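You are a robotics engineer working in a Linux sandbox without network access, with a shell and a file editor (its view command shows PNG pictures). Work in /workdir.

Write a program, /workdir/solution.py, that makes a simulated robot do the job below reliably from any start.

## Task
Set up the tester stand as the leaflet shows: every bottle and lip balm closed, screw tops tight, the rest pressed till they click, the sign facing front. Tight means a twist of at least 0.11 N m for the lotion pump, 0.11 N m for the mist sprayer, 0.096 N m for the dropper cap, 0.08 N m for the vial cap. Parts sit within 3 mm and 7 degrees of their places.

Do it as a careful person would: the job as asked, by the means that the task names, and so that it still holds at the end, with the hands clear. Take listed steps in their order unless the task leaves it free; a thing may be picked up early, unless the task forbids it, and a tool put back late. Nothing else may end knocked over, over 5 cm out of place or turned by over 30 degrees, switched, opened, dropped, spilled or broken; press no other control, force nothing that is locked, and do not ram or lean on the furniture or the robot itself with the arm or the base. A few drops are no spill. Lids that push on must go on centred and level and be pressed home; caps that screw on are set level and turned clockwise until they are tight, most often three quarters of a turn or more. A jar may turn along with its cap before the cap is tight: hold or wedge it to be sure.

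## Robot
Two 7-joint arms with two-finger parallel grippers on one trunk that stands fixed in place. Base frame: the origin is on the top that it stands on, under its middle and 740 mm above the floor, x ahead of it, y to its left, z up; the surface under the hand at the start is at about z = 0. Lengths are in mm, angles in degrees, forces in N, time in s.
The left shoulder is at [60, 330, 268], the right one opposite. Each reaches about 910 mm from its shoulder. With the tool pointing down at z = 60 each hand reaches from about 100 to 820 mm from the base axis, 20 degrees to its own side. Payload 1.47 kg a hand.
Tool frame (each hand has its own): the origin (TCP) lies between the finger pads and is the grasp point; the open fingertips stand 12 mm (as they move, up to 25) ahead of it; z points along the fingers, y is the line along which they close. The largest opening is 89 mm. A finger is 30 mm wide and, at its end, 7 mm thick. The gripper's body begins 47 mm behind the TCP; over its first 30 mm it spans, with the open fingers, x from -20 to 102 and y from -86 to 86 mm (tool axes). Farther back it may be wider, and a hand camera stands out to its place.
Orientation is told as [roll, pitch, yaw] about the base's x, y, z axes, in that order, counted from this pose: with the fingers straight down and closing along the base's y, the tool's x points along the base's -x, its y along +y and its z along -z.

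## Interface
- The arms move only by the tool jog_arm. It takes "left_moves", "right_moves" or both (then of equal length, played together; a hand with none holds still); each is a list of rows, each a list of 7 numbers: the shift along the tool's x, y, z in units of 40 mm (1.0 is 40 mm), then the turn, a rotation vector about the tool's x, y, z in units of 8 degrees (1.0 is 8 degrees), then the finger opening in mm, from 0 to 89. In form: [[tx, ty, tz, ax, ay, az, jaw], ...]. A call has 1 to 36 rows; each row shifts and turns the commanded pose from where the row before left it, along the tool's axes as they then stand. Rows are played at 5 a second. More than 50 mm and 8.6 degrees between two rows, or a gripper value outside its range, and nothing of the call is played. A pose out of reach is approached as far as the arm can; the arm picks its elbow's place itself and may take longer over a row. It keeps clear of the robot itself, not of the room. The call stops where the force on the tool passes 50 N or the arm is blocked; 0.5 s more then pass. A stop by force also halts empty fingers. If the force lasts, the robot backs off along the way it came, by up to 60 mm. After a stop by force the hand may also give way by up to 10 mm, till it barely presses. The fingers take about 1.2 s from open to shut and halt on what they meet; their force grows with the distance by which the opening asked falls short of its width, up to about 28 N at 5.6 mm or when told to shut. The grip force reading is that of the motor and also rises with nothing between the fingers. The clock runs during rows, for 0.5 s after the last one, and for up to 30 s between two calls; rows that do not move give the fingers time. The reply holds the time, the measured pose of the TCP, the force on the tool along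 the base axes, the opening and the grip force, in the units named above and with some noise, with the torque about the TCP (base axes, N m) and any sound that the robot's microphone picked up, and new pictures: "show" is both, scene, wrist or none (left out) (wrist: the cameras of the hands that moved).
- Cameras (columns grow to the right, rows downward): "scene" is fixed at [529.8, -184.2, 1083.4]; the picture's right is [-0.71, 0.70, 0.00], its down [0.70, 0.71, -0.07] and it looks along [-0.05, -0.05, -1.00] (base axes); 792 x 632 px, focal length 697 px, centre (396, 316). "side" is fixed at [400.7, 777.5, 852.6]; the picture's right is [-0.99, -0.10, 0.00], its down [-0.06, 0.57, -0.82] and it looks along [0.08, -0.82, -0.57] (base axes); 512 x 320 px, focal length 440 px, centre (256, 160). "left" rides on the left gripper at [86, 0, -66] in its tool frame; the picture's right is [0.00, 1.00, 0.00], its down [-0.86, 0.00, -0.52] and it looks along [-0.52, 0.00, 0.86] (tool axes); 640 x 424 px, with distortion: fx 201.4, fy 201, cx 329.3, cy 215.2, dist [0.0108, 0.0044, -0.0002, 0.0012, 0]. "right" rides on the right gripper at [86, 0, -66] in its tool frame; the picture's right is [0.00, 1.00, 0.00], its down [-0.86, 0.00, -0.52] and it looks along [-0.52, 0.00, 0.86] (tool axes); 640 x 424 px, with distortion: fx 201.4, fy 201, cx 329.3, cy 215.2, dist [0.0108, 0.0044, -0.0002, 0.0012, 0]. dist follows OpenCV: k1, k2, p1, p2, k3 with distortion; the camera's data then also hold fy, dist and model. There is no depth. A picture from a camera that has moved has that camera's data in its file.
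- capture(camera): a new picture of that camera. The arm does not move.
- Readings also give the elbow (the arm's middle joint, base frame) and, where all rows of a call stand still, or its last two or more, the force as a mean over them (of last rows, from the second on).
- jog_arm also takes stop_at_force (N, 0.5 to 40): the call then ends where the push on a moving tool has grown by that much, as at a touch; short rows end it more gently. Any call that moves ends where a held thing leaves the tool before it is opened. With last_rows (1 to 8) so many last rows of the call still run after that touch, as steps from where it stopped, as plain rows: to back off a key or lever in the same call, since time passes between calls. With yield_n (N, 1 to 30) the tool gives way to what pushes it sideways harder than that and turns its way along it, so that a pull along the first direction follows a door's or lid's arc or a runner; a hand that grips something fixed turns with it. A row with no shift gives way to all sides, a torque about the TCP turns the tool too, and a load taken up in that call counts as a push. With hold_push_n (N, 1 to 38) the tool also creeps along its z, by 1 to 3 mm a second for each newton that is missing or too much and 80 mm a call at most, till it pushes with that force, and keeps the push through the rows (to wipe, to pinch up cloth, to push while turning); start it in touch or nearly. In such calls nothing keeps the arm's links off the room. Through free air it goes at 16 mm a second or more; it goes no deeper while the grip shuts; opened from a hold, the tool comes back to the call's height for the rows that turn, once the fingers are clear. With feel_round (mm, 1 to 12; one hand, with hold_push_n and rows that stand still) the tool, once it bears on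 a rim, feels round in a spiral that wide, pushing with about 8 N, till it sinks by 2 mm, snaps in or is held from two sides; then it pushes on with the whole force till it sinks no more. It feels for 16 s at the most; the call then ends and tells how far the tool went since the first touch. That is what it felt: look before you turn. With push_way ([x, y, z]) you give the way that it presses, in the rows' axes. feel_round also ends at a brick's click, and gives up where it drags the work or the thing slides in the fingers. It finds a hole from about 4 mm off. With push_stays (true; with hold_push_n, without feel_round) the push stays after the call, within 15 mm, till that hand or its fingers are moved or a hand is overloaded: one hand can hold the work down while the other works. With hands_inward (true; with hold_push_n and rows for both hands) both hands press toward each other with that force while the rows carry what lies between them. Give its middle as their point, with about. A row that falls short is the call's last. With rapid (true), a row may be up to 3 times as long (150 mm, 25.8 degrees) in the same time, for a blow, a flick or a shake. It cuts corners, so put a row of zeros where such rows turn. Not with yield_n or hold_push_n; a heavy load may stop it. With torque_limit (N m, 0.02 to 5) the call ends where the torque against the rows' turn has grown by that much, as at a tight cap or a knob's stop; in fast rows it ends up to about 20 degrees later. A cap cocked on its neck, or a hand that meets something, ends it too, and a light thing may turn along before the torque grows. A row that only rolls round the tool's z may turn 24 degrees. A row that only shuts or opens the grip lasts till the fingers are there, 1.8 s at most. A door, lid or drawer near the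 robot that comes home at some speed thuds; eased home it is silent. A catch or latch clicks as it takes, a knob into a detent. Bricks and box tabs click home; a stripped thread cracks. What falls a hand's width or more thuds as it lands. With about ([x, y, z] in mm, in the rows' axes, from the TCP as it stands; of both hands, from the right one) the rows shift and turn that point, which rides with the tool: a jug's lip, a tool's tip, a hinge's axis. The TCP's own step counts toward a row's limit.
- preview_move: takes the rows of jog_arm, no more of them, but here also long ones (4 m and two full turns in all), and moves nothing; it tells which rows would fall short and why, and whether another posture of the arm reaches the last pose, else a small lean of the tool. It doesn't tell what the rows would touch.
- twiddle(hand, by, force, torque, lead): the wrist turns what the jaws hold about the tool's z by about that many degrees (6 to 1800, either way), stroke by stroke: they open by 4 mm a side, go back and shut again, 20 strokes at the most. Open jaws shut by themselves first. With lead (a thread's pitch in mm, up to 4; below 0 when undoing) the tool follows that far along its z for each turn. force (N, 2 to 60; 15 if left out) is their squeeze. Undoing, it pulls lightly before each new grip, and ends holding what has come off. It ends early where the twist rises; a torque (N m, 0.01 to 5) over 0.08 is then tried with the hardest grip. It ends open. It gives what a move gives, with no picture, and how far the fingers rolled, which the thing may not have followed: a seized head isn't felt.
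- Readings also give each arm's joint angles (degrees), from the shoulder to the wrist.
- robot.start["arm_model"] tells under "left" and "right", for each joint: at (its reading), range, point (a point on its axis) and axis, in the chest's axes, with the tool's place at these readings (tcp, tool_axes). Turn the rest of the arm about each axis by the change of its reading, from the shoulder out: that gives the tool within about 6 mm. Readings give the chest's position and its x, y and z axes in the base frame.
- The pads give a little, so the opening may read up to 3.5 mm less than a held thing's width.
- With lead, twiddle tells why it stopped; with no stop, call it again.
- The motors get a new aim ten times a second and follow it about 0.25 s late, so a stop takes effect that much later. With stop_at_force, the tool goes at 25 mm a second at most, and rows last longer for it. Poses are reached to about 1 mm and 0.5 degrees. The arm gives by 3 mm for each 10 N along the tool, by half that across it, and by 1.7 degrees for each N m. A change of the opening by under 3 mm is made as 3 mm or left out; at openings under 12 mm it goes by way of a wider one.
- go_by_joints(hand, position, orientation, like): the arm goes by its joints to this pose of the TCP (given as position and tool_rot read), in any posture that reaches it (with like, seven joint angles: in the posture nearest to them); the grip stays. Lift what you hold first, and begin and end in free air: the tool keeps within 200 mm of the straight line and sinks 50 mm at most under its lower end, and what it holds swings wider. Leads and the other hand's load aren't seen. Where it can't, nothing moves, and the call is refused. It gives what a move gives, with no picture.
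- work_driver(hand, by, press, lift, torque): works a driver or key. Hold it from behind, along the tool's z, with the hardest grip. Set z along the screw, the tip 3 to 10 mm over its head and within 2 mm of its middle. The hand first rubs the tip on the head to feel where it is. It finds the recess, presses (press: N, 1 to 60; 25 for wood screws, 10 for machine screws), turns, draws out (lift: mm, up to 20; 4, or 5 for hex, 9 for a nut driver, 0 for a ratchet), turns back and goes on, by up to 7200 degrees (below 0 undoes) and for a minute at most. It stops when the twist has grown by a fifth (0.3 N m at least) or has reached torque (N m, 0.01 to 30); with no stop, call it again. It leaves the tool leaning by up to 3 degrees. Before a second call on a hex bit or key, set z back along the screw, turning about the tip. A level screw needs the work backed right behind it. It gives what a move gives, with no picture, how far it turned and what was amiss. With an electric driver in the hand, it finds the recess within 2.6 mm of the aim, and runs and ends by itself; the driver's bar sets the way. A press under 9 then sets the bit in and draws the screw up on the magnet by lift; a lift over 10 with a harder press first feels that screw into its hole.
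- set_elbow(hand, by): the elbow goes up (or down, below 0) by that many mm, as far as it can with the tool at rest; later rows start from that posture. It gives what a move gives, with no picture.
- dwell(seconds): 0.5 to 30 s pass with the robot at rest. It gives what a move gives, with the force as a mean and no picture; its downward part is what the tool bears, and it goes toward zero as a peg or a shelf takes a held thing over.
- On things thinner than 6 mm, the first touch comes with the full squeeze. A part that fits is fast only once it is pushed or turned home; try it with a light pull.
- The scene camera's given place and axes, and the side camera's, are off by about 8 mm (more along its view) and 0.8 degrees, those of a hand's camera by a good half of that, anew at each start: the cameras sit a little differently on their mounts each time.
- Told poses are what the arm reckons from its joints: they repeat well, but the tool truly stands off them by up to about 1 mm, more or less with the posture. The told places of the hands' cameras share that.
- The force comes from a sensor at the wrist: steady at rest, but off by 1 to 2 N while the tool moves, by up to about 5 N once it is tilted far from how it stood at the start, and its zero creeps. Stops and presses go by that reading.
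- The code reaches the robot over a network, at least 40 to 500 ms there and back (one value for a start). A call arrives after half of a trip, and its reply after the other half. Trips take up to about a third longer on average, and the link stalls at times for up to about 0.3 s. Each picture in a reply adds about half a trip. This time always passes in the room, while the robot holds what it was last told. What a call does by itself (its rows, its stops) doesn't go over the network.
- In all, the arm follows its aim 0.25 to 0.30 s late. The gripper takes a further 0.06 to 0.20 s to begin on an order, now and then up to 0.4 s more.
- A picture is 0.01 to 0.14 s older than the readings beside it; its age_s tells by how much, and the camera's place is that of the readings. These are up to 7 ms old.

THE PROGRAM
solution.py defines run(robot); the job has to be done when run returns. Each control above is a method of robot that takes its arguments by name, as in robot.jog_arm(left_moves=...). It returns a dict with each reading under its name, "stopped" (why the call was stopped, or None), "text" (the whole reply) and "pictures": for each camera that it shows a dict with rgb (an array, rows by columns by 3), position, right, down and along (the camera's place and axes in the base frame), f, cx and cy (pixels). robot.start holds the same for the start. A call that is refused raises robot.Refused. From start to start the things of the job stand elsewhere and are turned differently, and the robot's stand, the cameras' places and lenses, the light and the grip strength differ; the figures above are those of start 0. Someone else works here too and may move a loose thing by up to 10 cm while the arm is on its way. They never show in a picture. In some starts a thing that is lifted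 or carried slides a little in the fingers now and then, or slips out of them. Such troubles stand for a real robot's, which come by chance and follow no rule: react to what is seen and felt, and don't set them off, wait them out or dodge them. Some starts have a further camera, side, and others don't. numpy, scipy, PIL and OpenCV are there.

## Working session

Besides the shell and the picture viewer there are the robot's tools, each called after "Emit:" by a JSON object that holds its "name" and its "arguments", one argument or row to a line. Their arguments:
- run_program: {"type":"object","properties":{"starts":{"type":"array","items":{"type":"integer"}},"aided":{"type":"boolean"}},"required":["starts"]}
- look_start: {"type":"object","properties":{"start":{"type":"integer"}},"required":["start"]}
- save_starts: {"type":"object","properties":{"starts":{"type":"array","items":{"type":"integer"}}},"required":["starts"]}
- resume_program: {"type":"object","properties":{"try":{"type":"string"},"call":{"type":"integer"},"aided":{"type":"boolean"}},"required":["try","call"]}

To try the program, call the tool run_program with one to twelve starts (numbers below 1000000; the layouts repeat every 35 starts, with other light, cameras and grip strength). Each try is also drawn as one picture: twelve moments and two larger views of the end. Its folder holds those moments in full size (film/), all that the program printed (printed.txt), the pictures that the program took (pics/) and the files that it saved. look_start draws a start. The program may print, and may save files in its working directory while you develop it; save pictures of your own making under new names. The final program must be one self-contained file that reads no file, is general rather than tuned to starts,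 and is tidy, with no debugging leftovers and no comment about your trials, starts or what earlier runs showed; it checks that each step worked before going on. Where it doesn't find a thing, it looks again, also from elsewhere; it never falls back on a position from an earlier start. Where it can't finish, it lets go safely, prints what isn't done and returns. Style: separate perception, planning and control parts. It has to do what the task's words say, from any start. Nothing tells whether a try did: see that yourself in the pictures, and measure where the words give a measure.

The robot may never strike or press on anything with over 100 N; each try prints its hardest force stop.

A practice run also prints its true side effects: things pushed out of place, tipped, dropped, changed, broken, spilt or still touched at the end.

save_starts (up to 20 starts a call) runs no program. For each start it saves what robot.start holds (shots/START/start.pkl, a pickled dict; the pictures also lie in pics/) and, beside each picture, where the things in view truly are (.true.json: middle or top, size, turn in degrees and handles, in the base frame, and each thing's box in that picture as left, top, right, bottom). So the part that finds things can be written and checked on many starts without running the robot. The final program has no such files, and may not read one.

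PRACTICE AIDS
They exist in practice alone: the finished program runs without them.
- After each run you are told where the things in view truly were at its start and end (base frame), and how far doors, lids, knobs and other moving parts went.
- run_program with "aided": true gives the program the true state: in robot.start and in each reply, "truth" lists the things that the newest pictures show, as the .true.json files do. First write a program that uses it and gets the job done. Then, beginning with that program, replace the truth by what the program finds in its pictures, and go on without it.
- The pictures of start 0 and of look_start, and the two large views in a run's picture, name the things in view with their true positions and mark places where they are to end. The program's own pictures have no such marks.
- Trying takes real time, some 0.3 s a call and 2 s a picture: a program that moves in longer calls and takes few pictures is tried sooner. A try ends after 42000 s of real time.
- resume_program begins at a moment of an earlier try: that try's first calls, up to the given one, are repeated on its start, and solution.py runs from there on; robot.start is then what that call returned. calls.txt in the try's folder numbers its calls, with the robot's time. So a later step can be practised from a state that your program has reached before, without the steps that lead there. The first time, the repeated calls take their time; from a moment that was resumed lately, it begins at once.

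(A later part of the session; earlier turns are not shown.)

```bash
cd /workdir/dev/src; cat a_geometry.py b_robot.py c_things.py
```

```text
"""Sets up the tester stand with a two-armed robot.

The file has five parts: models (geometry, robot, things), perception, planning, control and the job itself.
Lengths are in mm, angles in degrees, poses are 4 x 4 matrices in the robot's base frame.
"""
from dataclasses import dataclass, field, replace
from functools import cached_property, lru_cache

import cv2
import numpy as np
from scipy.optimize import least_squares
from scipy.spatial.transform import Rotation

# ======================================================================================================================
# MODELS: geometry
# ======================================================================================================================

UP = np.array([0.0, 0.0, 1.0])


class Trouble(Exception):
    """A step did not work out; the message says what was found."""


def unit(v):
    v = np.asarray(v, float)
    return v / np.maximum(np.linalg.norm(v, axis=-1, keepdims=True), 1e-9)


def turn(axis, degrees):
    """Rotation matrices about the x (0), y (1) or z (2) axis."""
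    angle = np.radians(degrees)
    i, j = (axis + 1) % 3, (axis + 2) % 3
    m = np.zeros(np.shape(angle) + (3, 3))
    m[..., axis, axis] = 1
    m[..., i, i] = m[..., j, j] = np.cos(angle)
    m[..., j, i] = np.sin(angle)
    m[..., i, j] = -m[..., j, i]
    return m


def make_pose(axes, origin):
    axes, origin = np.asarray(axes, float), np.asarray(origin, float)
    pose = np.zeros(np.broadcast_shapes(axes.shape[:-2], origin.shape[:-1]) + (4, 4))
    pose[..., :3, :3], pose[..., :3, 3], pose[..., 3, 3] = axes, origin, 1
    return pose


def shifted(pose, shift):
    return make_pose(pose[..., :3, :3], pose[..., :3, 3] + shift)


def carry(pose, points):
    """Points given in a pose's own frame, in the frame that the pose is given in."""
    points = np.asarray(points, pose.dtype)
    if points.ndim == 1:
        return pose[..., :3, :3] @ points + pose[..., :3, 3]
    return points @ pose[..., :3, :3].swapaxes(-1, -2) + pose[..., None, :3, 3]


def azimuth(v):
    return np.degrees(np.arctan2(v[..., 1], v[..., 0]))


def angle_between(a, b):
    return np.degrees(np.arccos(np.clip(np.sum(unit(a) * unit(b), -1), -1, 1)))


def wrap(degrees):
    return (degrees + 180) % 360 - 180


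def direction(heading, elevation=0.0):
    h, e = np.radians(heading), np.radians(elevation)
    return np.stack(np.broadcast_arrays(np.cos(h) * np.cos(e), np.sin(h) * np.cos(e), np.sin(e)), -1)


def upright(origin, heading=0.0):
    return make_pose(turn(2, heading), origin)


def along(origin, axis):
    """The pose at origin whose z is the given axis and whose y is level."""
    return make_pose(turn(2, azimuth(axis)) @ turn(1, angle_between(axis, UP)), origin)


def tool_axes(heading, tilt):
    """Tool axes with level jaws: the camera's side faces heading and is raised by tilt from the pose straight down."""
    return turn(2, heading) @ np.diag([1.0, -1.0, -1.0]) @ turn(1, tilt)


def between(start, end, count):
    """Count evenly spaced poses on the straight way after start, the last one being end."""
    share = np.arange(1, count + 1)[:, None] / count
    swing = Rotation.from_matrix(start[:3, :3].T @ end[:3, :3]).as_rotvec()
    axes = start[:3, :3] @ Rotation.from_rotvec(share * swing).as_matrix()
    return make_pose(axes, start[:3, 3] + share * (end[:3, 3] - start[:3, 3]))


def apart(a, b):
    """Distance and angle between two poses."""
    swing = Rotation.from_matrix(a[:3, :3].T @ b[:3, :3]).magnitude()
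    return np.linalg.norm(a[:3, 3] - b[:3, 3]), np.degrees(swing)


def steps(low, high, spacing):
    return np.linspace(low, high, int(np.ceil(abs(high - low) / spacing)) + 1)


def block(near, far, spacing):
    """Points on the surface of a block between two level rectangles, each (x0, x1, y0, y1, z)."""
    near, far = np.array(near, float), np.array(far, float)
    size = [max(r[1] - r[0] for r in (near, far)), max(r[3] - r[2] for r in (near, far)), np.abs(far - near).max()]
    a, b, c = np.meshgrid(*[steps(0, 1, spacing / max(s, 1e-6)) for s in size], indexing="ij")
    skin = (a % 1 == 0) | (b % 1 == 0) | (c % 1 == 0)
    a, b, r = a[skin], b[skin], near + c[skin, None] * (far - near)
    return np.c_[r[:, 0] + a * (r[:, 1] - r[:, 0]), r[:, 2] + b * (r[:, 3] - r[:, 2]), r[:, 4]]


def box(x0, x1, y0, y1, z0, z1, spacing):
    return block((x0, x1, y0, y1, z0), (x0, x1, y0, y1, z1), spacing)


def sheet(x0, x1, y0, y1, z, spacing):
    x, y = np.meshgrid(steps(x0, x1, spacing), steps(y0, y1, spacing))
    return np.c_[x.ravel(), y.ravel(), np.full(x.size, z)]


def ring(radius, z, count):
    return direction(np.arange(count) * 360 / count) * radius + UP * z


def lathe(profile, spacing):
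    """Points on the closed surface that a profile of (z, radius) sweeps about z."""
    corners = np.array([(profile[0][0], 0), *profile, (profile[-1][0], 0)], float)
    rings = [ring(r, z, int(2 * np.pi * r / spacing) + 1)
             for a, b in zip(corners, corners[1:])
             for z, r in np.linspace(a, b, int(np.linalg.norm(b - a) / spacing) + 1, endpoint=False)]
    return np.vstack(rings)


def gap_to_segment(points, a, b):
    share = np.clip(np.sum((points - a) * (b - a), -1) / np.sum((b - a) ** 2, -1), 0, 1)
    return np.linalg.norm(points - a - share[..., None] * (b - a), axis=-1)
from a_geometry import *
# ======================================================================================================================
# MODELS: the robot
# ======================================================================================================================

PAD_HALF_WIDTH, PAD_LENGTH, PAD_CORNER = 16.0, 42.0, 3.0
WIDEST = 89.0
CAMERA_PLACE = np.array([86.0, 0.0, -66.0])
CAMERA_TILT = 31.0                               # tool tilt at which the hand's camera looks straight down


def fingertip(opening):
    """How far the fingertips stand ahead of the TCP."""
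    return np.sqrt(55.0 ** 2 - (opening / 2 - 9) ** 2) - 30


@lru_cache(maxsize=None)
def hand_points(opening):
    """Points on the fingers, and on the rest of the hand, in the tool frame."""
    tip, inner = fingertip(opening), opening / 2
    root, knuckle_y, knuckle_z = tip - PAD_LENGTH, 53 + 0.42 * opening, tip - 68 - 0.15 * opening
    edge, flat = PAD_HALF_WIDTH, PAD_HALF_WIDTH - PAD_CORNER
    finger = np.vstack([box(-edge, edge, inner, inner + 7, root, tip - PAD_CORNER, 7),
                        sheet(-flat, flat, inner, inner + 7, tip, 4),
                        box(-8, 8, inner + 7, inner + 13, root, tip - 8, 7)])
    link = np.vstack([block((-14, 14, inner + 1, inner + 14, root), (-14, 14, 30, knuckle_y - 9, knuckle_z + 9), 10),
                      block((-8, 8, 45, knuckle_y, knuckle_z), (-8, 8, 45, 53, knuckle_z - 25), 10)])
    body = np.vstack([block((-21, 21, -50, 50, -47), (-38, 38, -53, 53, -135), 14),
                      box(-58, -30, -18, 18, -128, -79, 12),
                      block((93, 97, -21, 21, -61), (75, 117, -21, 21, -92), 10),
                      box(75, 80, -21, 21, -80, -72, 10),
                      block((80, 90, -10, 10, -90), (36, 46, -10, 10, -120), 14),
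                      lathe([(-200, 46), (-135, 46)], 20)])
    return np.vstack([finger, finger * [1, -1, 1]]), np.vstack([link, link * [1, -1, 1], body])


class Arm:
    """Kinematics of one arm. Joint angles may come in batches."""

    LOW = np.array([-175.0, -116, -175, -3, -175, -95, -175])
    HIGH = np.array([175.0, 118, 175, 181, 175, 178, 175])
    UPPER, FORE, HAND = np.array([[52.5, 0, 293], [-77.5, 0, 342.5], [-76, 0, 247]])
    FLIP = np.diag([-1.0, -1.0, 1.0])

    def __init__(self, side):
        self.side = side
        self.sign = 1 if side == "right" else -1
        self.shoulder = np.array([60.0, -330.0 * self.sign, 268.0])

    def chain(self, joints):
        """Axes of the seven links, then the places of elbow, wrist and TCP."""
        links = []
        for i in range(7):
            step = turn(1, joints[..., i]) if i % 2 else turn(2, self.sign * joints[..., i])
            links.append(links[-1] @ step if links else step)
        elbow = self.shoulder + links[2] @ self.UPPER
        wrist = elbow + links[3] @ self.FORE
        return links, elbow, wrist, wrist + links[5] @ self.HAND

    def tool(self, joints):
        links, _, _, tcp = self.chain(joints)
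        return make_pose(links[6] @ self.FLIP, tcp)

    def balls(self, joints):
        """Centres of balls along the arm: upper arm and elbow (0 to 1), forearm (2 to 6), wrist (7), hand (8 to 10)."""
        links, elbow, wrist, tcp = self.chain(joints)
        tool = make_pose(links[6] @ self.FLIP, tcp)
        fore = [wrist - links[3][..., 2] * back for back in (300, 225, 150, 75, 0)]
        hand = [carry(tool, p) for p in ((0, 0, -247), (0, 0, -120), (0, 0, -30), CAMERA_PLACE)]
        return np.stack([0.35 * self.shoulder + 0.65 * elbow, elbow, *fore, *hand], -2)

    def slack(self, joints):
        """Degrees left to the nearest joint limit."""
        return np.minimum(joints - self.LOW, self.HIGH - joints).min(-1)

    def postures(self, pose):
        """Joint angles that reach a pose, sampled over the arm's free motion."""
        last = np.repeat(np.arange(-172.0, 173.0, 4.0), 2)
        link6 = pose[:3, :3] @ self.FLIP @ turn(2, -self.sign * last)
        reach = pose[:3, 3] - link6 @ self.HAND - self.shoulder
        upper, fore = np.linalg.norm(self.UPPER), np.linalg.norm(self.FORE)
        with np.errstate(invalid="ignore"):
            bend = np.degrees(np.arccos((np.sum(reach ** 2, 1) - upper ** 2 - fore ** 2) / (2 * upper * fore)))
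            fourth = bend + angle_between(self.UPPER, self.FORE)
            in4 = turn(1, -fourth) @ self.UPPER + self.FORE
            in6 = np.einsum("nij,ni->nj", link6, reach)
            spread = np.degrees(np.arccos(in4[:, 2] / np.hypot(in6[:, 0], in6[:, 2])))
        sixth = np.degrees(np.arctan2(-in6[:, 0], in6[:, 2])) + spread * np.resize([1, -1], len(last))
        fifth = azimuth(in4) - azimuth(np.einsum("nij,nj->ni", turn(1, sixth), in6))
        link3 = link6 @ turn(1, -sixth) @ turn(2, -fifth) @ turn(1, -fourth)
        first, second = azimuth(link3[:, :, 2]), angle_between(link3[:, :, 2], UP)
        third = azimuth(link3[:, 2] * [-1, 1, 1])
        joints = np.vstack([np.c_[self.sign * (first + flip), second * side, self.sign * (third + flip), fourth,
                                  self.sign * fifth, sixth, last] for flip, side in ((0, 1), (180, -1))])
        joints = wrap(joints[np.isfinite(joints).all(1)])
        return joints[self.slack(joints) > 0]

    def follow(self, joints, poses):
        """Joint angles along a run of poses, moving the joints as little as possible, as jogging does.

        Returns them for a batch of starting postures (postures x poses x 7), and which of these kept to the way.
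        """
        track, kept = [], np.ones(len(joints), bool)
        for pose in poses:
            for _ in range(3):
                links, elbow, wrist, tcp = self.chain(joints)
                axes = np.stack([m[..., 1] if i % 2 else self.sign * m[..., 2] for i, m in enumerate(links)], 1)
                pivots = np.stack(np.broadcast_arrays(*[self.shoulder] * 3, elbow, wrist, wrist, tcp), 1)
                jacobian = np.concatenate([np.cross(axes, tcp[:, None] - pivots) / 300, axes], 2).swapaxes(1, 2)
                swing = np.cross(links[6] @ self.FLIP, pose[:3, :3], axis=-2).sum(-1) / 2
                error = np.c_[(pose[:3, 3] - tcp) / 300, swing]
                pull = np.linalg.solve(jacobian @ jacobian.swapaxes(1, 2) + 1e-5 * np.eye(6), error[..., None])
                step = np.degrees(jacobian.swapaxes(1, 2) @ pull)[..., 0]
                joints = joints + step
                kept &= np.abs(step).max(1) < 20
            kept &= np.linalg.norm(error, axis=1) < 0.003
            track.append(joints)
        return np.stack(track, 1), kept
from b_robot import *
# ======================================================================================================================
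# MODELS: the things. The stand's frame has its origin on the bench under the stand's middle, x along the rows of holes
# from the lotion's end, and y towards the back.
# ======================================================================================================================

MAT, MAT_TOP = (-360.0, 360.0, -180.0, 140.0), 8.0
STAND_HALF_LENGTH, STAND_HALF_DEPTH, STAND_STEP, LOW_TOP, HIGH_TOP = 130.0, 75.2, -15.2, 30.0, 50.0
BACK_ROW, FRONT_ROW, SLOT_ROW = 16.4, -43.6, 60.5
SLOT_HALF_LENGTH, SLOT_HALF_WIDTH = 86.0, 3.7
POSTS = [(173, 87, 9, 102), (252, 90, 9, 86), (318, 90, 9, 66), (295, 21.5, 9, 20),          # x, y, radius, top
         (-185.5, -55.5, 13, 17), (-245.5, -55.5, 13, 17), (-186, 11.4, 13, 17), (-246, 11.4, 13, 17),
         (-306, 11.4, 13, 17)]
WALL = 530.0                                     # y of the pin board behind the bench
LEAFLET_WIDTH, LEAFLET_HEIGHT, LEAFLET_SLOPE = 420.0, 297.0, 60.0


@dataclass(frozen=True, eq=False)
class Kind:
    """A part. Its own frame has the origin at its foot and z along its axis."""

    name: str
    profile: tuple                               # (z, radius) from foot to top
    band: tuple                                  # the z range that the fingers close on
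    reach: float                                 # the lowest z that the fingers may reach while it is set in place
    home: tuple                                  # where its foot belongs, in the stand's frame
    on: str = ""                                 # the part that it closes
    length: float = 0.0                          # only for the flat sign: its extent along x

    @cached_property
    def height(self):
        return self.profile[-1][0]

    @cached_property
    def width(self):
        return 2 * float(np.interp(np.mean(self.band), *np.transpose(self.profile)))

    @lru_cache(maxsize=None)
    def skin(self, spacing):
        if self.length:
            return box(-self.length / 2, self.length / 2, -self.width / 2, self.width / 2, 0, self.height, spacing)
        return lathe(self.profile, spacing)


COLOURS = ("pink", "yellow", "green", "purple")
KINDS = {kind.name: kind for kind in [
    Kind("lotion bottle", ((0, 20), (68, 20), (77, 11), (90, 11)), (45, 68), 25, (-92, BACK_ROW, 34)),
    Kind("mist bottle", ((0, 17), (60, 17), (67, 10), (80, 10)), (38, 60), 25, (-24, BACK_ROW, 34)),
    Kind("serum bottle", ((0, 14), (45, 14), (52, 9), (64, 9)), (24, 45), 20, (40, BACK_ROW, 34)),
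    Kind("scent vial", ((0, 10.5), (50, 10.5), (53, 8), (64, 8)), (28, 50), 20, (98, BACK_ROW, 34)),
    Kind("lotion pump", ((0, 2), (55, 2), (55, 4.5), (70, 4.5), (70, 13.5), (85, 13.5), (85, 10.5), (94, 10.5),
                         (94, 7.5), (107, 7.5)), (70, 85), 69, (-92, BACK_ROW, 41), "lotion bottle"),
    Kind("mist sprayer", ((0, 2), (48, 2), (48, 4), (62, 4), (62, 12), (76, 12), (76, 9), (85, 9), (85, 6.5),
                          (97, 6.5)), (62, 76), 55, (-24, BACK_ROW, 40), "mist bottle"),
    Kind("dropper cap", ((0, 2), (6, 3.5), (48, 3.5), (48, 11.5), (62, 11.5), (62, 7), (84, 6)), (48, 62), 47,
         (40, BACK_ROW, 38), "serum bottle"),
    Kind("roller insert", ((0, 5), (9, 5), (9, 7.5), (16, 7.5), (21, 3)), (9, 16), 5, (98, BACK_ROW, 89), "scent vial"),
    Kind("wide cover", ((0, 12.5), (27, 12.5)), (2, 27), 2, (-92, BACK_ROW, 126), "lotion pump"),
    Kind("slim cover", ((0, 11), (27, 11)), (2, 27), 2, (-24, BACK_ROW, 116), "mist sprayer"),
    Kind("vial cap", ((0, 10.5), (29, 10.5)), (2, 29), 2, (98, BACK_ROW, 87), "scent vial"),
    *[Kind(f"{colour} tube", ((0, 8.5), (44, 8.5), (44, 7), (60, 7)), (24, 44), 20, (-90 + 60 * i, FRONT_ROW, 16))
      for i, colour in enumerate(COLOURS)],
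    *[Kind(f"{colour} cap", ((0, 8.5), (16, 8.5)), (2, 16), 2, (-90 + 60 * i, FRONT_ROW, 60), f"{colour} tube")
      for i, colour in enumerate(COLOURS)],
    Kind("sign", ((0, 2), (110, 2)), (85, 110), 60, (0, SLOT_ROW, 34), length=170),
]}
HOLES = {"lotion bottle": 21.0, "mist bottle": 18.0, "serum bottle": 15.0, "scent vial": 11.3,
         **{f"{colour} tube": 9.3 for colour in COLOURS}}                                # radius, by what stands in it


@dataclass
class World:
    """What is known: the poses of the stand, the leaflet (the middle of its lower edge) and the parts."""

    stand: np.ndarray
    leaflet: np.ndarray = None
    parts: dict = field(default_factory=dict)

    def home(self, name):
        return self.stand @ upright(KINDS[name].home)

    def ground(self, points):
        """Height of the mat or the bench under points."""
        local = carry(np.linalg.inv(self.stand), points)
        x, y = local[..., 0], local[..., 1]
        return self.stand[2, 3] + MAT_TOP * ((x > MAT[0]) & (x < MAT[1]) & (y > MAT[2]) & (y < MAT[3]))
```

```bash
cd /workdir/dev/src; cat d_vision.py
```

```text
from c_things import *
# ======================================================================================================================
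# PERCEPTION: pictures, what hides what, and edges
# ======================================================================================================================

LENS_SPREAD = np.array([4, 4, 6, 0.7, 0.7, 0.7, 0.7, 2, 2, 0.5])     # shift, turn, focal length %, centre, distortion %


@dataclass
class Screens:
    """Things that block the view: boxes as (pose, low corner, high corner) and rods as (end, end, radius)."""

    boxes: list = field(default_factory=list)
    rods: list = field(default_factory=list)

    def __add__(self, other):
        return Screens(self.boxes + other.boxes, self.rods + other.rods)

    def hide(self, eye, points):
        """Which of the points cannot be seen from the eye."""
        sight = (points - eye).astype(np.float32)
        hidden = np.zeros(len(points), bool)
        for pose, low, high in self.boxes:
            start, pace = (eye - pose[:3, 3]) @ pose[:3, :3], 1 / (pose[:3, :3].T.astype(np.float32) @ sight.T + 1e-9)
            a, b = (np.float32(corner - start)[:, None] * pace for corner in (low, high))
            hidden |= np.maximum(np.minimum(a, b).max(0), 0) < np.minimum(np.maximum(a, b).min(0), 1)
        square = np.sum(sight ** 2, 1)
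        for a, b, radius in self.rods:
            axis, length = unit(b - a).astype(np.float32), np.linalg.norm(b - a)
            start = (eye - a).astype(np.float32)
            rise, level = sight @ axis + 1e-9, start @ axis
            across = start - level * axis
            flat = square - rise ** 2 + 1e-6
            nearest = -(sight @ across) / flat
            half = np.sqrt(np.maximum(nearest ** 2 - (across @ across - radius ** 2) / flat, 0))
            ends = -level / rise, (length - level) / rise
            hidden |= (np.maximum(np.maximum(nearest - half, np.minimum(*ends)), 0)
                       < np.minimum(np.minimum(nearest + half, np.maximum(*ends)), 1))
        return hidden


def hand_screens(tool, opening):
    tip, inner = fingertip(opening), opening / 2
    boxes = [(tool, (-26, -56, -140), (26, 56, -43))]
    for side in (tool, tool @ upright(np.zeros(3), 180.0)):
        boxes += [(side, (-17.5, inner - 0.7, tip - 60), (17.5, inner + 8.5, tip + 1.5)),
                  (side, (-10, inner, tip - 45), (10, inner + 15, tip - 6)),
                  (side, (-16, inner, -90), (16, inner + 24, tip - 38)),
                  (side, (-16, inner, -90), (16, 57 + 0.42 * opening, tip - 50))]
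    return Screens(boxes)


def arm_screens(arm, joints, with_hand):
    balls = arm.balls(joints)
    stations = [arm.shoulder * [1, 1, 0], arm.shoulder, balls[1], balls[2], balls[6], balls[7], balls[8], balls[9]]
    rods = [(a - 20 * unit(b - a), b + 20 * unit(b - a), 68) for a, b in zip(stations, stations[1:])]
    return Screens(rods=rods + [(balls[8], balls[10], 50)] if with_hand else rods[:4])


def bench_screens(world):
    """The stand, a little smaller than it is so that its own edges count as seen, and what stands fixed around it."""
    x, y = STAND_HALF_LENGTH - 0.5, STAND_HALF_DEPTH - 0.5
    boxes = [(world.stand, (-x, -y, 0), (x, y, LOW_TOP - 0.5)),
             (world.stand, (-x, STAND_STEP + 0.5, 0), (x, y, HIGH_TOP - 0.5))]
    if world.leaflet is not None:
        board = world.leaflet @ make_pose(turn(0, LEAFLET_SLOPE), np.zeros(3))
        boxes.append((board, (-LEAFLET_WIDTH / 2 - 3, -3, -12), (LEAFLET_WIDTH / 2 + 3, LEAFLET_HEIGHT + 3, 8)))
    rods = [(*carry(world.stand, [(x, y, 0), (x, y, top - 0.5)]), radius) for x, y, radius, top in POSTS]
    return Screens(boxes, rods + [(np.zeros(3), UP * 800, 75)])


class View:
    """A picture with its camera. The lens holds corrections to the camera's data and is shared by its pictures."""

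    def __init__(self, picture, lens=None, screens=None):
        self.rgb = np.asarray(picture["rgb"])
        self.lens = np.zeros(len(LENS_SPREAD)) if lens is None else lens
        self.screens = screens or Screens()
        left, _, right = np.linalg.svd(np.transpose([picture["right"], picture["down"], picture["along"]]))
        self.told = make_pose(left @ right, picture["position"])
        self.focal = np.array([picture["f"], picture.get("fy", picture["f"])])
        self.centre = np.array([picture["cx"], picture["cy"]])
        self.distortion = np.array(picture.get("dist", np.zeros(5)), float)

    @property
    def eye(self):
        return carry(self.told, self.lens[:3])

    def project(self, points):
        """Pixel places of points; far outside the picture for what lies behind or beside the camera."""
        axes = self.told[:3, :3] @ cv2.Rodrigues(np.radians(self.lens[3:6]))[0]
        local = (points - self.eye.astype(points.dtype)) @ axes.astype(points.dtype)
        depth = np.maximum(local[..., 2], 1e-3)
        x, y = (local[..., 0] / depth).clip(-2.5, 2.5), (local[..., 1] / depth).clip(-2.5, 2.5)
        k1, k2, p1, p2, k3 = self.distortion.tolist()
        r = x * x + y * y
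        gain = 1 + r * (k1 + float(self.lens[9]) / 100 + r * (k2 + r * k3))
        (fx, fy), (cx, cy) = (self.focal * (1 + self.lens[6] / 100)).tolist(), (self.centre + self.lens[7:9]).tolist()
        return np.stack([(x * gain + 2 * p1 * x * y + p2 * (r + 2 * x * x)) * fx + cx,
                         (y * gain + p1 * (r + 2 * y * y) + 2 * p2 * x * y) * fy + cy], -1)

    def frames(self, pixels):
        rows, columns = self.rgb.shape[:2]
        return (pixels > 3).all(-1) & (pixels[..., 0] < columns - 4) & (pixels[..., 1] < rows - 4)

    def sees(self, points, screens=None):
        seen = self.frames(self.project(points))
        seen[seen] = ~(self.screens + (screens or Screens())).hide(self.eye, points[seen])
        return seen

    def tones(self):
        """Logarithms of the colours, in which light and shade only add a constant."""
        return np.log(self.rgb.astype(np.float32) + 12)


def sample(image, pixels, smooth=cv2.INTER_LINEAR):
    flat = pixels.reshape(-1, 2).astype(np.float32)
    padded = np.resize(flat, (len(flat) // 1024 + 1, 1024, 2)) if len(flat) else np.zeros((1, 1024, 2), np.float32)
    values = cv2.remap(image, padded, None, smooth, borderMode=cv2.BORDER_REPLICATE)
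    return values.reshape(-1, *image.shape[2:])[:len(flat)].reshape(pixels.shape[:-1] + image.shape[2:])


def warmth(view):
    """How much each pixel looks like bare wood, from -1 (grey or cold) to 1."""
    tones = cv2.blur(view.tones(), (3, 3))
    return np.clip((tones[..., 0] - tones[..., 2] - 0.36) / 0.12, -1, 1)


def find_edges(view, points, tangents, reach):
    """Looks across an outline, up to reach pixels each way, for the picture's edges.

    Returns for each point the pixel found, the normal of the outline there and the strength of the edge.
    """
    pixels = view.project(points)
    normals = unit(view.project(points + 0.2 * tangents) - pixels)[:, ::-1] * [-1, 1]
    offsets = np.arange(-reach - 1.0, reach + 1.01, 0.5)
    lines = pixels[:, None] + normals[:, None] * offsets[:, None]
    sideways = normals[:, None, ::-1] * [-0.8, 0.8]
    image = view.rgb.astype(np.float32)
    colours = sum(sample(image, lines + k * sideways, cv2.INTER_CUBIC) for k in (-1, 0, 1)) / 3
    colours = np.sqrt(np.maximum(colours, 0) + 20)
    slope, offsets = np.linalg.norm(colours[:, 2:] - colours[:, :-2], axis=2), offsets[1:-1]
    peaks = (slope[:, 1:-1] >= slope[:, :-2]) & (slope[:, 1:-1] > slope[:, 2:])
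    score = peaks * np.sqrt(slope[:, 1:-1]) * np.exp(-0.5 * (offsets[1:-1] / reach) ** 2)
    rows, best = np.arange(len(points)), score.argmax(1) + 1
    before, peak, after = (slope[rows, best + k] for k in (-1, 0, 1))
    shift = offsets[best] + 0.25 * (before - after) / np.minimum(before - 2 * peak + after, -1e-6)
    return pixels + normals * shift[:, None], normals, peak * (score.max(1) > 0)


def circle_outline(centre, radius, count):
    spokes = ring(1.0, 0.0, count)
    return centre + radius * spokes, np.cross(UP, spokes)


def line_outline(a, b, spacing):
    a, b = np.array(a, float), np.array(b, float)
    count = max(int(np.linalg.norm(b - a) / spacing), 2)
    share = (np.arange(count)[:, None] + 0.7) / (count + 0.4)
    return a + share * (b - a), np.tile(unit(b - a), (count, 1))


def rectangle_outline(x0, x1, y0, y1, z, spacing):
    corners = [(x0, y0, z), (x1, y0, z), (x1, y1, z), (x0, y1, z)]
    return joined([line_outline(corners[i - 1], corners[i], spacing) for i in range(4)])


def joined(outlines):
    return tuple(np.concatenate(part) for part in zip(*outlines))


def settle(residuals, start, scale, priors, rounds=3):
    """Robust least squares by Gauss-Newton steps. Returns the values found and their information matrix.

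    residuals(x) are distances in pixels; those well beyond scale count little. priors(x) are plain residuals.
    """
    x = np.array(start, float)
    for _ in range(rounds):
        errors = residuals(x)
        weights = 1 / (1 + (errors / scale) ** 2) / scale

        def stacked(at):
            return np.r_[residuals(at) * weights, priors(at)]

        here = np.r_[errors * weights, priors(x)]
        jacobian = np.transpose([(stacked(x + step) - here) / 1e-3 for step in np.eye(len(x)) * 1e-3])
        information = jacobian.T @ jacobian
        x -= np.linalg.solve(information + 1e-9 * np.eye(len(x)), jacobian.T @ here)
    return x, information


# ======================================================================================================================
# PERCEPTION: the stand, the cameras' own errors and the leaflet
# ======================================================================================================================


def spot_stand(views):
    """The stand's rough pose, from the pattern of wooden stand, grey mat and wooden bench."""
    cell = 6.0
    ground = sheet(-402, 1302, -1200, 600, MAT_TOP, cell)
    total, count = np.zeros(len(ground), np.float32), np.full(len(ground), 0.3, np.float32)
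    for view in views:
        seen = view.sees(ground) & (np.linalg.norm(ground - view.eye, axis=1) < 3 * view.eye[2])
        total[seen] += sample(warmth(view), view.project(ground[seen]))
        count += seen
    ground = ground.reshape(-1, len(np.unique(ground[:, 0])), 3)
    wood = np.pad((total / count).reshape(ground.shape[:2]), 75)
    grid = sheet(-450, 450, -450, 450, 0, cell).reshape(151, 151, 3)

    def match(heading):
        x, y, _ = np.moveaxis(grid @ turn(2, heading), -1, 0)
        beyond_mat = np.maximum(np.maximum(MAT[0] - x, x - MAT[1]), np.maximum(MAT[2] - y, y - MAT[3]))
        on_stand = (np.abs(x) < STAND_HALF_LENGTH) & (np.abs(y) < STAND_HALF_DEPTH)
        pattern = np.select([on_stand, beyond_mat < 0, beyond_mat < 45], [2.0, -1.0, 1.5], 0.0).astype(np.float32)
        _, score, _, (column, row) = cv2.minMaxLoc(cv2.matchTemplate(wood, pattern, cv2.TM_CCORR))
        return score / np.abs(pattern).sum(), heading, ground[row, column] * [1, 1, 0]

    rough = max(map(match, np.arange(0.0, 360, 5)), key=lambda found: found[0])[1]
    score, heading, origin = max(map(match, rough + np.arange(-4, 4.1, 0.5)), key=lambda found: found[0])
    return upright(origin, heading) if score > 0.25 else None


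@lru_cache(maxsize=None)
def stand_outline():
    """Points and tangents on the sharp edges of stand and mat, in the stand's frame."""
    x, y = STAND_HALF_LENGTH, STAND_HALF_DEPTH
    edges = [rectangle_outline(*MAT, MAT_TOP, 14), rectangle_outline(-x, x, STAND_STEP, y, HIGH_TOP, 7),
             rectangle_outline(-x, x, -y, STAND_STEP, LOW_TOP, 7),
             rectangle_outline(-SLOT_HALF_LENGTH, SLOT_HALF_LENGTH, SLOT_ROW - SLOT_HALF_WIDTH,
                               SLOT_ROW + SLOT_HALF_WIDTH, HIGH_TOP, 7)]
    for name, radius in HOLES.items():
        across, row, _ = KINDS[name].home
        edges.append(circle_outline((across, row, HIGH_TOP if row > STAND_STEP else LOW_TOP), radius, 20))
        if row < STAND_STEP:
            edges.append(rectangle_outline(across - 14.1, across + 14.1, -71.6, -61.4, LOW_TOP, 4))
    return joined(edges)


def moved(pose, change):
    """A pose after a shift (x, y, z) and a turn about the vertical."""
    return make_pose(turn(2, change[3]) @ pose[:3, :3], pose[:3, 3] + change[:3])


def fit_stand(views, stand, screens, lenses=(), reaches=(2.5, 1.5), spread=(3, 3, 0.3, 0.5)):
    """Fits the stand's pose, and the given lenses in place, to the edges in the pictures.

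    Returns the pose and the share of the edges in view that lie where it puts them.
    """
    points, tangents = stand_outline()
    spreads = np.concatenate([spread, *[LENS_SPREAD for _ in lenses]])
    x = np.concatenate([np.zeros(4), *lenses])

    def adopt(values):
        for i, lens in enumerate(lenses):
            lens[:] = values[4:].reshape(len(lenses), -1)[i]
        return moved(stand, values[:4])

    def residuals(values):
        pose = adopt(values)
        return np.concatenate([np.sum((view.project(carry(pose, own)) - pixels) * normals, 1)
                               for view, own, pixels, normals in matches])

    for reach in reaches:
        pose, matches, looked = adopt(x), [], 0
        placed, hidden = carry(pose, points), screens + bench_screens(World(pose))
        for view in views:
            seen = view.sees(placed, hidden) & (np.linalg.norm(placed - view.eye, axis=1) < 480)
            pixels, normals, strength = find_edges(view, placed[seen], tangents[seen] @ pose[:3, :3].T, reach)
            clear = strength > 0.3
            matches.append((view, points[seen][clear], pixels[clear], normals[clear]))
            looked += seen.sum()
        x, _ = settle(residuals, x, 0.3 * reach, lambda values: 3 * values / spreads)
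    share = np.sum(np.abs(residuals(x)) < 0.7) / max(looked, 40)
    return adopt(x), share


def find_leaflet(views, stand):
    """The leaflet's pose, from where its pale sheet hides the wooden bench; None if it is not seen."""
    half, board = LEAFLET_WIDTH / 2, turn(0, LEAFLET_SLOPE).T
    sides = [line_outline((x, 0, 5), (x, 150, 5), 12)[0] for x in (-half, half)]
    rim = np.vstack([line_outline((-half, 0, 5), (half, 0, 5), 12)[0], *sides])
    inward = np.vstack([np.tile(way, (count, 1)) for way, count in
                        (((0, 1, 0), len(rim) - 2 * len(sides[0])), ((1, 0, 0), len(sides[0])), ((-1, 0, 0), len(sides[0])))])
    maps = [np.pad(warmth(view), 0) for view in views]

    def scores(poses, step):
        total = np.zeros(len(poses))
        for sign in (1, -1):
            points = carry(poses.astype(np.float32), (rim + sign * step * inward) @ board)
            for view, wood in zip(views, maps):
                seen = view.sees(points.reshape(-1, 3)).reshape(points.shape[:2])
                total -= sign * (sample(wood, view.project(points)) * seen).sum(1)
        return total

    best = np.array([0.0, 230.0, 0.0])
    for span, spacing, step in (((200, 100, 21), (16, 8, 3), 9), ((16, 8, 3), (2, 2, 0.75), 3)):
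        tries = best + np.stack(np.meshgrid(*[steps(-a, a, b) for a, b in zip(span, spacing)]), -1).reshape(-1, 3)
        score = scores(stand @ upright(tries * [1, 1, 0], tries[:, 2]), step)
        best = tries[score.argmax()]
    return stand @ upright(best * [1, 1, 0], best[2]) if score.max() > 25 else None
```

```bash
cd /workdir/dev/src; cat e_planning.py f_control.py
```

```text
from d_vision import *
# ======================================================================================================================
# PLANNING: free space
# ======================================================================================================================


class Room:
    """Height maps of all that a hand or an arm must stay clear of, grown by several margins."""

    CELL, CORNER, SHAPE = 2.0, np.array([-420.0, -1080.0]), (760, 1080)
    MARGINS = (1.5, 3.0, 5.0, 8.0, 12.0)
    FINGER_COST = np.array([np.inf, 9.0, 4.0, 1.0, 0.3, 0.0])        # by the number of margins that are kept
    BODY_COST = np.array([np.inf, np.inf, 12.0, 4.0, 1.0, 0.0])
    COARSE, ARM_MARGINS = 4, (62.0, 76.0, 95.0)
    ARM_COST = np.array([np.inf, 6.0, 1.5, 0.0])
    NOTHING = -200.0

    def __init__(self, world, parts, others):
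        """parts: (name, pose) of the things to keep clear of; others: balls of the arm that stands still."""
        self.world, self.others = world, others
        heights = self.furniture(world).copy()
        for name, pose in parts:
            self.paint(heights, carry(pose, KINDS[name].skin(1.6)))
        self.maps = [self.grown(heights, margin, self.CELL).ravel() for margin in self.MARGINS]
        self.coarse = cv2.dilate(heights, np.ones((self.COARSE,) * 2), anchor=(0, 0))[::self.COARSE, ::self.COARSE]
        self.coarse = np.maximum(self.coarse, MAT_TOP)
        self.arm_maps = [self.grown(self.coarse, margin, self.CELL * self.COARSE).ravel() for margin in self.ARM_MARGINS]

    _furniture = {}

    @classmethod
    def furniture(cls, world):
        key = (world.stand.tobytes(), world.leaflet.tobytes())
        if key not in cls._furniture:
            cells = cls.CORNER + cls.CELL * (np.indices(cls.SHAPE, np.float32).transpose(1, 2, 0) + 0.5)
            heights = np.full(cls.SHAPE, cls.NOTHING, np.float32)
            heights[(cells - world.stand[:2, 3]) @ world.stand[:2, 1] > WALL] = 2000
            for centre, radius, top in (((0, 0), 95, 2000), ((60, -330), 66, 330), ((60, 330), 66, 330)):
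                heights[np.linalg.norm(cells - centre, axis=2) < radius] = top
            ends = (-STAND_HALF_LENGTH, STAND_HALF_LENGTH)
            cls.paint(heights, carry(world.stand, sheet(*ends, -STAND_HALF_DEPTH, STAND_STEP, LOW_TOP, 1.4)))
            cls.paint(heights, carry(world.stand, sheet(*ends, STAND_STEP, STAND_HALF_DEPTH, HIGH_TOP, 1.4)))
            for x, y, radius, top in POSTS:
                cls.paint(heights, carry(world.stand, lathe([(top, radius)], 1.4) + [x, y, 0]))
            board = sheet(-LEAFLET_WIDTH / 2 - 5, LEAFLET_WIDTH / 2 + 5, -5, LEAFLET_HEIGHT + 60, 8, 1.4)
            board = board @ turn(0, LEAFLET_SLOPE).T
            board[:, 2] = np.minimum(board[:, 2], LEAFLET_HEIGHT * np.sin(np.radians(LEAFLET_SLOPE)) + 10)
            cls.paint(heights, carry(world.leaflet, board))
            cls._furniture = {key: heights}
        return cls._furniture[key]

    @classmethod
    def cells(cls, points, coarse=1):
        rows, columns = cls.SHAPE[0] // coarse, cls.SHAPE[1] // coarse
        i = ((points[..., 0] - np.float32(cls.CORNER[0])) / (cls.CELL * coarse)).astype(np.int32).clip(0, rows - 1)
        j = ((points[..., 1] - np.float32(cls.CORNER[1])) / (cls.CELL * coarse)).astype(np.int32).clip(0, columns - 1)
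        return i * columns + j

    @classmethod
    def paint(cls, heights, points):
        np.maximum.at(heights.ravel(), cls.cells(points), points[:, 2].astype(np.float32))

    @staticmethod
    def grown(heights, margin, cell):
        layers = []
        for across, above in ((1.0, 0.55), (0.75, 1.0)):
            radius = across * margin / cell
            grid = np.arange(-int(radius + 0.3), int(radius + 0.3) + 1)
            disc = (np.hypot(*np.meshgrid(grid, grid)) <= radius + 0.3).astype(np.uint8)
            layers.append(cv2.dilate(heights, disc) + np.float32(above * margin))
        return np.maximum(*layers)

    def kept(self, points, maps, coarse=1):
        """For each set of points, how many of the margins all of them keep."""
        cells, heights = self.cells(points, coarse), points[..., 2]
        count, doubtful = np.full(len(points), len(maps)), np.arange(len(points))
        for layer in maps[::-1]:
            doubtful = doubtful[(heights[doubtful] < layer[cells[doubtful]]).any(1)]
            count[doubtful] -= 1
        return count

    def top_near(self, point):
        """The height of the highest thing within a hand's width of a point."""
        return self.arm_maps[0][self.cells(point, self.COARSE)] - self.ARM_MARGINS[0]

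    def hand_cost(self, poses, opening):
        """How tight the hand stands at each of these poses; infinite where it would touch."""
        fingers, body = hand_points(opening)
        poses = poses.astype(np.float32)
        cost = self.FINGER_COST[self.kept(carry(poses, fingers), self.maps)]
        free = np.flatnonzero(np.isfinite(cost))
        points = carry(poses[free], body)
        cost[free] += self.BODY_COST[self.kept(points, self.maps)]
        cost[free[points[..., 2].min(1, initial=np.inf) < self.world.stand[2, 3] + MAT_TOP + 7]] = np.inf
        return cost

    def arm_cost(self, arm, joints):
        """How awkward each posture is; infinite where the arm would touch the room, itself or the other arm."""
        balls, slack = arm.balls(joints), arm.slack(joints)
        cost = self.ARM_COST[self.kept(balls[:, :8], self.arm_maps, self.COARSE)]
        cost += np.clip(15 - slack, 0, None) * 0.25 + np.clip(50 - joints[:, 3], 0, None) * 0.15
        cost += np.clip(balls[:, 6, 2] - balls[:, 1, 2], 0, None) * 0.01
        hand = balls[:, 8:]
        own = np.minimum(gap_to_segment(hand, balls[:, 2:3], balls[:, 5:6]).min(1) + 15,
                         gap_to_segment(balls[:, 6:], arm.shoulder, balls[:, 1:2]).min(1))
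        other = np.linalg.norm(balls[:, :, None] - self.others, axis=3).min((1, 2))
        cost[(slack < 4) | (joints[:, 3] < 32) | (joints[:, 3] > 170) | (own < 135) | (other < 165)] = np.inf
        return cost

    def passable(self, arm, joints, opening, load):
        """Whether arm, hand and load (points in the tool frame) are well clear in all these postures."""
        if not np.isfinite(self.arm_cost(arm, joints)).all():
            return False
        points = carry(arm.tool(joints).astype(np.float32), np.vstack([*hand_points(opening), load]))
        floor = np.maximum(self.maps[-1][self.cells(points)], self.world.stand[2, 3] + MAT_TOP + 12)
        return bool((points[..., 2] > floor).all())


# ======================================================================================================================
# PLANNING: ways through free air
# ======================================================================================================================

NO_LOAD = np.zeros((0, 3))


def swing_samples(arm, start, end, spacing):
    """Postures along a swing of the joints, so many that the hand moves by about spacing mm between two."""
    marks = arm.balls(np.linspace(start, end, 13))[:, 7:]
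    return np.linspace(start, end, int(12 * np.linalg.norm(np.diff(marks, axis=0), axis=2).max() / spacing) + 2)


def legs(arm, start, end):
    """Splits a swing of the joints so that the tool stays near the straight line in each leg."""
    path = arm.tool(np.linspace(start, end, 30))[:, :3, 3]
    strays = gap_to_segment(path, path[0], path[-1] + 1e-3).max()
    sinks = min(path[0, 2], path[-1, 2]) - path[:, 2].min()
    if strays < 150 and sinks < 30:
        return [end]
    middle = (start + end) / 2
    return legs(arm, start, middle) + legs(arm, middle, end)


def route(arm, room, start, end, opening, load=NO_LOAD):
    """Postures to swing through, from start to end, or None where no way is found."""
    def free(a, b):
        samples = swing_samples(arm, a, b, 12)[1:]
        return room.passable(arm, samples[::-7], opening, load) and room.passable(arm, samples, opening, load)

    def walk(stations):
        return [q for a, b in zip(stations, stations[1:]) for q in legs(arm, a, b)]

    if free(start, end):
        return walk([start, end])
    rng = np.random.default_rng(0)
    from_start, to_end = [], []
    for spread in np.linspace(8, 60, 300):
        via = start + rng.uniform(0, 1) * (end - start) + rng.normal(0, spread, 7)
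        if not room.passable(arm, via[None], opening, load):
            continue
        first, last = free(start, via), free(via, end)
        if first and last:
            return walk([start, via, end])
        pairs = [(via, b) for b in to_end[-4:]] if first else [(a, via) for a in from_start[-4:]] if last else []
        for a, b in pairs:
            if free(a, b):
                return walk([start, a, b, end])
        (from_start if first else to_end if last else []).append(via)
    return None


@dataclass
class Stroke:
    """A working pose, and the pose straight above from which the hand comes down to it."""

    low: np.ndarray
    high: np.ndarray
    joints: np.ndarray                           # the posture at the high pose
    opening: float
    cost: float


def travel_cost(joints, start):
    change = np.abs(joints - start)
    return 0.012 * change[..., :4].max(-1) + 0.006 * change[..., 4:].max(-1)


def stroke_to(arm, room, low, opening, start, load=NO_LOAD, turn_by=0.0):
    """The best way down to a pose, or None. With turn_by, the tool must also be able to turn that far there."""
    joints = arm.postures(low)
    cost = room.arm_cost(arm, joints) + travel_cost(joints, start) if len(joints) else np.zeros(0)
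    best = np.argsort(cost)[:14]
    joints = joints[best[np.isfinite(cost[best])]]
    if not len(joints):
        return None
    points = carry(low, np.vstack([hand_points(opening)[0], load]))
    rise = max(room.top_near(low[:3, 3]) + 22 - points[:, 2].min(), 50)
    high = shifted(low, UP * rise)
    track, kept = arm.follow(joints, between(low, high, int(rise / 30) + 1))
    tried = np.concatenate([joints[:, None], track], 1)
    if turn_by:
        more, also = arm.follow(joints, low @ upright(np.zeros(3), steps(0, turn_by, 10)[1:]))
        tried, kept = np.concatenate([tried, more], 1), kept & also
    cost = room.arm_cost(arm, tried.reshape(-1, 7)).reshape(len(joints), -1).max(1) + travel_cost(track[:, -1], start)
    cost[~kept] = np.inf
    best = cost.argmin()
    return Stroke(low, high, track[best, -1], opening, cost[best]) if np.isfinite(cost[best]) else None


# ======================================================================================================================
# PLANNING: grips
# ======================================================================================================================

TILT_RANGE = (-60.0, 100.0)
GAPS = ((9.0, 0.0), (6.0, 0.5), (4.0, 2.0))      # room between each open finger and the part, and its cost


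@dataclass
class Transfer:
    """How one hand takes a part and sets it down."""

    hold: np.ndarray                             # the part's pose in the tool frame
    pick: Stroke
    place: Stroke
    cost: float


def holding(lean, foot):
    """A part's pose in the tool frame; lean is the tool's tilt while the part is upright."""
    return make_pose(tool_axes(0.0, lean).swapaxes(-1, -2), foot)


@lru_cache(maxsize=None)
def grip_table(kind):
    """All grips on a part's band: lean, the foot's place in the tool frame, and a cost for a short or skewed hold."""
    lean, across, behind = (a.ravel() for a in np.meshgrid(np.arange(-175.0, 181, 5), np.arange(-15.0, 16, 1.5),
                                                           np.arange(-3.0, 30, 1.5)))
    tip, axis = fingertip(kind.width), holding(lean, np.zeros(3))[:, :3, 2]
    foot = np.c_[across, 0 * across, tip - behind] - axis * np.mean(kind.band)
    levels = steps(*kind.band, 1.0)
    line = foot[:, None] + axis[:, None] * levels[:, None]
    inside = np.minimum(PAD_HALF_WIDTH - np.abs(line[..., 0]), np.minimum(tip - line[..., 2],
                                                                          line[..., 2] - tip + PAD_LENGTH))
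    contact = np.clip(inside / 4, 0, 1).sum(1) / min(len(levels), 18)
    cost = 12 * np.clip(1 - contact, 0, 1) ** 1.5 + 0.04 * np.abs(across) + 0.02 * np.abs(behind - 12)
    good = contact > 0.3
    return lean[good], foot[good], cost[good]


def ways_to_face(kind, pose):
    """The headings from which level jaws can close on a part, each with how far the part leans that way."""
    slant = angle_between(pose[:3, 2], UP)
    if kind.length:
        return azimuth(pose[:3, 0]) + np.array([0.0, 180.0]), np.zeros(2)
    if slant < 8 or slant > 172:
        return np.arange(0.0, 360, 10), np.full(36, 180.0 * (slant > 90))
    return azimuth(pose[:3, 2]) + np.array([0.0, 180.0]), np.array([slant, -slant])


def tool_at(kind, pose, lean, foot, heading, slant):
    """The tool pose that holds a part, which is at pose, with the given grip."""
    axes = tool_axes(heading, lean - slant)
    middle = np.mean(kind.band)
    in_tool = foot + holding(lean, foot)[..., :3, 2] * middle
    return make_pose(axes, carry(pose, UP * middle) - (axes @ in_tool[..., None])[..., 0])


def pad_bottom(poses, opening):
    """The height of the finger pads' lowest point."""
    x, z = PAD_HALF_WIDTH - PAD_CORNER, fingertip(opening) - PAD_CORNER
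    corners = [(x, 0, z), (-x, 0, z), (x, 0, z - 36), (-x, 0, z - 36)]
    return carry(poses, corners)[..., 2].min(-1) - PAD_CORNER


def usable_grips(kind, stations):
    """The few best grips for each lean that keep the fingers above the given heights at each (pose, height)."""
    lean, foot, cost = grip_table(kind)
    for pose, lowest in stations:
        fits = np.full(len(lean), np.inf)
        for slant in set(ways_to_face(kind, pose)[1]):
            tilt = wrap(lean - slant)
            spare = pad_bottom(tool_at(kind, pose, lean, foot, 0.0, slant), kind.width) - lowest
            able = (tilt >= TILT_RANGE[0]) & (tilt <= TILT_RANGE[1]) & (spare >= 0)
            fits = np.where(able, np.minimum(fits, 0.02 * np.abs(tilt) + 0.5 * np.clip(2 - spare, 0, 2)), fits)
        lean, foot, cost = (a[np.isfinite(fits)] for a in (lean, foot, cost + fits))
    chosen = []
    for value in np.unique(lean):
        left = np.flatnonzero(lean == value)
        for _ in range(3):
            if len(left):
                chosen.append(left[cost[left].argmin()])
                left = left[np.linalg.norm(foot[left] - foot[chosen[-1]], axis=1) > 5]
    return [(lean[i], foot[i], cost[i]) for i in sorted(chosen, key=lambda i: cost[i])]


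def hand_options(room, kind, pose, lean, foot):
    """(cost, tool pose, opening) for each free way to have this grip on a part at pose, the best first."""
    heading, slant = ways_to_face(kind, pose)
    tilt = wrap(lean - slant)
    able = (tilt >= TILT_RANGE[0]) & (tilt <= TILT_RANGE[1])
    poses = tool_at(kind, pose, lean, foot, heading[able], slant[able])
    openings = [round(kind.width + 2 * gap) for gap, _ in GAPS]
    cost = np.array([room.hand_cost(poses, opening) + extra for opening, (_, extra) in zip(openings, GAPS)])
    options = [(cost[g, i], poses[i], openings[g]) for i, g in enumerate(cost.argmin(0)) if np.isfinite(cost[g, i])]
    return sorted(options, key=lambda option: option[0])


def best_stroke(arm, room, options, start, limit=np.inf, **more):
    """The cheapest stroke to one of the options, if it costs less than limit."""
    best = None
    for cost, pose, opening in options:
        if cost >= limit - 0.3:
            break
        stroke = stroke_to(arm, room, pose, opening, start, **more)
        if stroke and stroke.cost + cost < limit:
            best = replace(stroke, cost=stroke.cost + cost)
            limit = best.cost
    return best


def plan_transfer(arm, room, kind, start, source, target, lowest):
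    """The best way to take a part from source to target, where the fingers may come down to the height lowest."""
    floor = room.world.ground(carry(source, UP * np.mean(kind.band)) + ring(20, 0, 8)).max() + 1.2
    best = None
    for lean, foot, cost in usable_grips(kind, [(source, floor), (target, lowest)]):
        limit = (best.cost - 1.0 if best else np.inf) - cost
        if limit < 2:
            break
        picks = hand_options(room, kind, source, lean, foot)
        places = hand_options(room, kind, target, lean, foot) if picks and picks[0][0] < limit else []
        load = carry(holding(lean, foot), kind.skin(8))
        pick = places and best_stroke(arm, room, picks, start, limit - places[0][0], load=load)
        if pick:
            hold = np.linalg.inv(pick.low) @ source
            place = best_stroke(arm, room, places, pick.joints, limit - pick.cost, load=load)
            if place:
                best = Transfer(hold, pick, place, cost + pick.cost + place.cost)
    return best
from e_planning import *
# ======================================================================================================================
# CONTROL: one hand
# ======================================================================================================================


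class Hand:
    """Commands for one arm and its gripper, and their latest readings."""

    ROW_SHIFT, ROW_TURN, MOST_ROWS = 40.0, 8.0, 36

    def __init__(self, robot, side):
        self.robot, self.side, self.arm = robot, side, Arm(side)
        self.reading = robot.start
        self.jaw = min(self.width, WIDEST)

    def read(self, name):
        return np.array(self.reading[f"{self.side}_{name}"], float)

    @property
    def pose(self):
        axes = Rotation.from_euler("xyz", self.read("tool_rot"), degrees=True).as_matrix() @ tool_axes(180.0, 0.0)
        return make_pose(axes, self.read("position"))

    @property
    def position(self):
        return self.read("position")

    @property
    def joints(self):
        return self.read("joint angles")

    @property
    def width(self):
        return float(self.read("grip_width"))

    @property
    def stopped(self):
        return self.reading["stopped"]

    def play(self, poses, jaw=None, rest=0, **options):
        """Jogs through the poses, one row each, and then rests for some rows."""
        self.jaw = self.jaw if jaw is None else float(np.clip(jaw, 0, WIDEST))
        rows, last = [], self.pose
        for pose in poses:
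            step = np.linalg.inv(last) @ pose
            swing = Rotation.from_matrix(step[:3, :3]).as_rotvec(degrees=True)
            rows.append([*(step[:3, 3] / self.ROW_SHIFT).tolist(), *(swing / self.ROW_TURN).tolist(), self.jaw])
            last = pose
        rows += [[0.0] * 6 + [self.jaw]] * rest
        self.reading = self.robot.jog_arm(**{f"{self.side}_moves": rows}, **options)
        return self.reading

    def move(self, pose, jaw=None, pace=40.0, rest=0, **options):
        """Goes straight to a pose, at most pace mm a row."""
        distance, angle = apart(self.pose, pose)
        count = min(int(max(distance / pace, angle / self.ROW_TURN)) + 1, self.MOST_ROWS - rest)
        return self.play(between(self.pose, pose, count), jaw, rest, **options)

    def set_jaw(self, opening):
        return self.play([], opening, rest=1)

    def swing(self, postures):
        for joints in postures:
            pose = self.arm.tool(joints)
            angles = Rotation.from_matrix(pose[:3, :3] @ tool_axes(180.0, 0.0).T).as_euler("xyz", degrees=True)
            self.reading = self.robot.go_by_joints(hand=self.side, position=pose[:3, 3].tolist(),
                                                   orientation=angles.tolist(), like=joints.tolist())

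    def picture(self):
        return self.robot.capture(camera=self.side)["pictures"][self.side]
```

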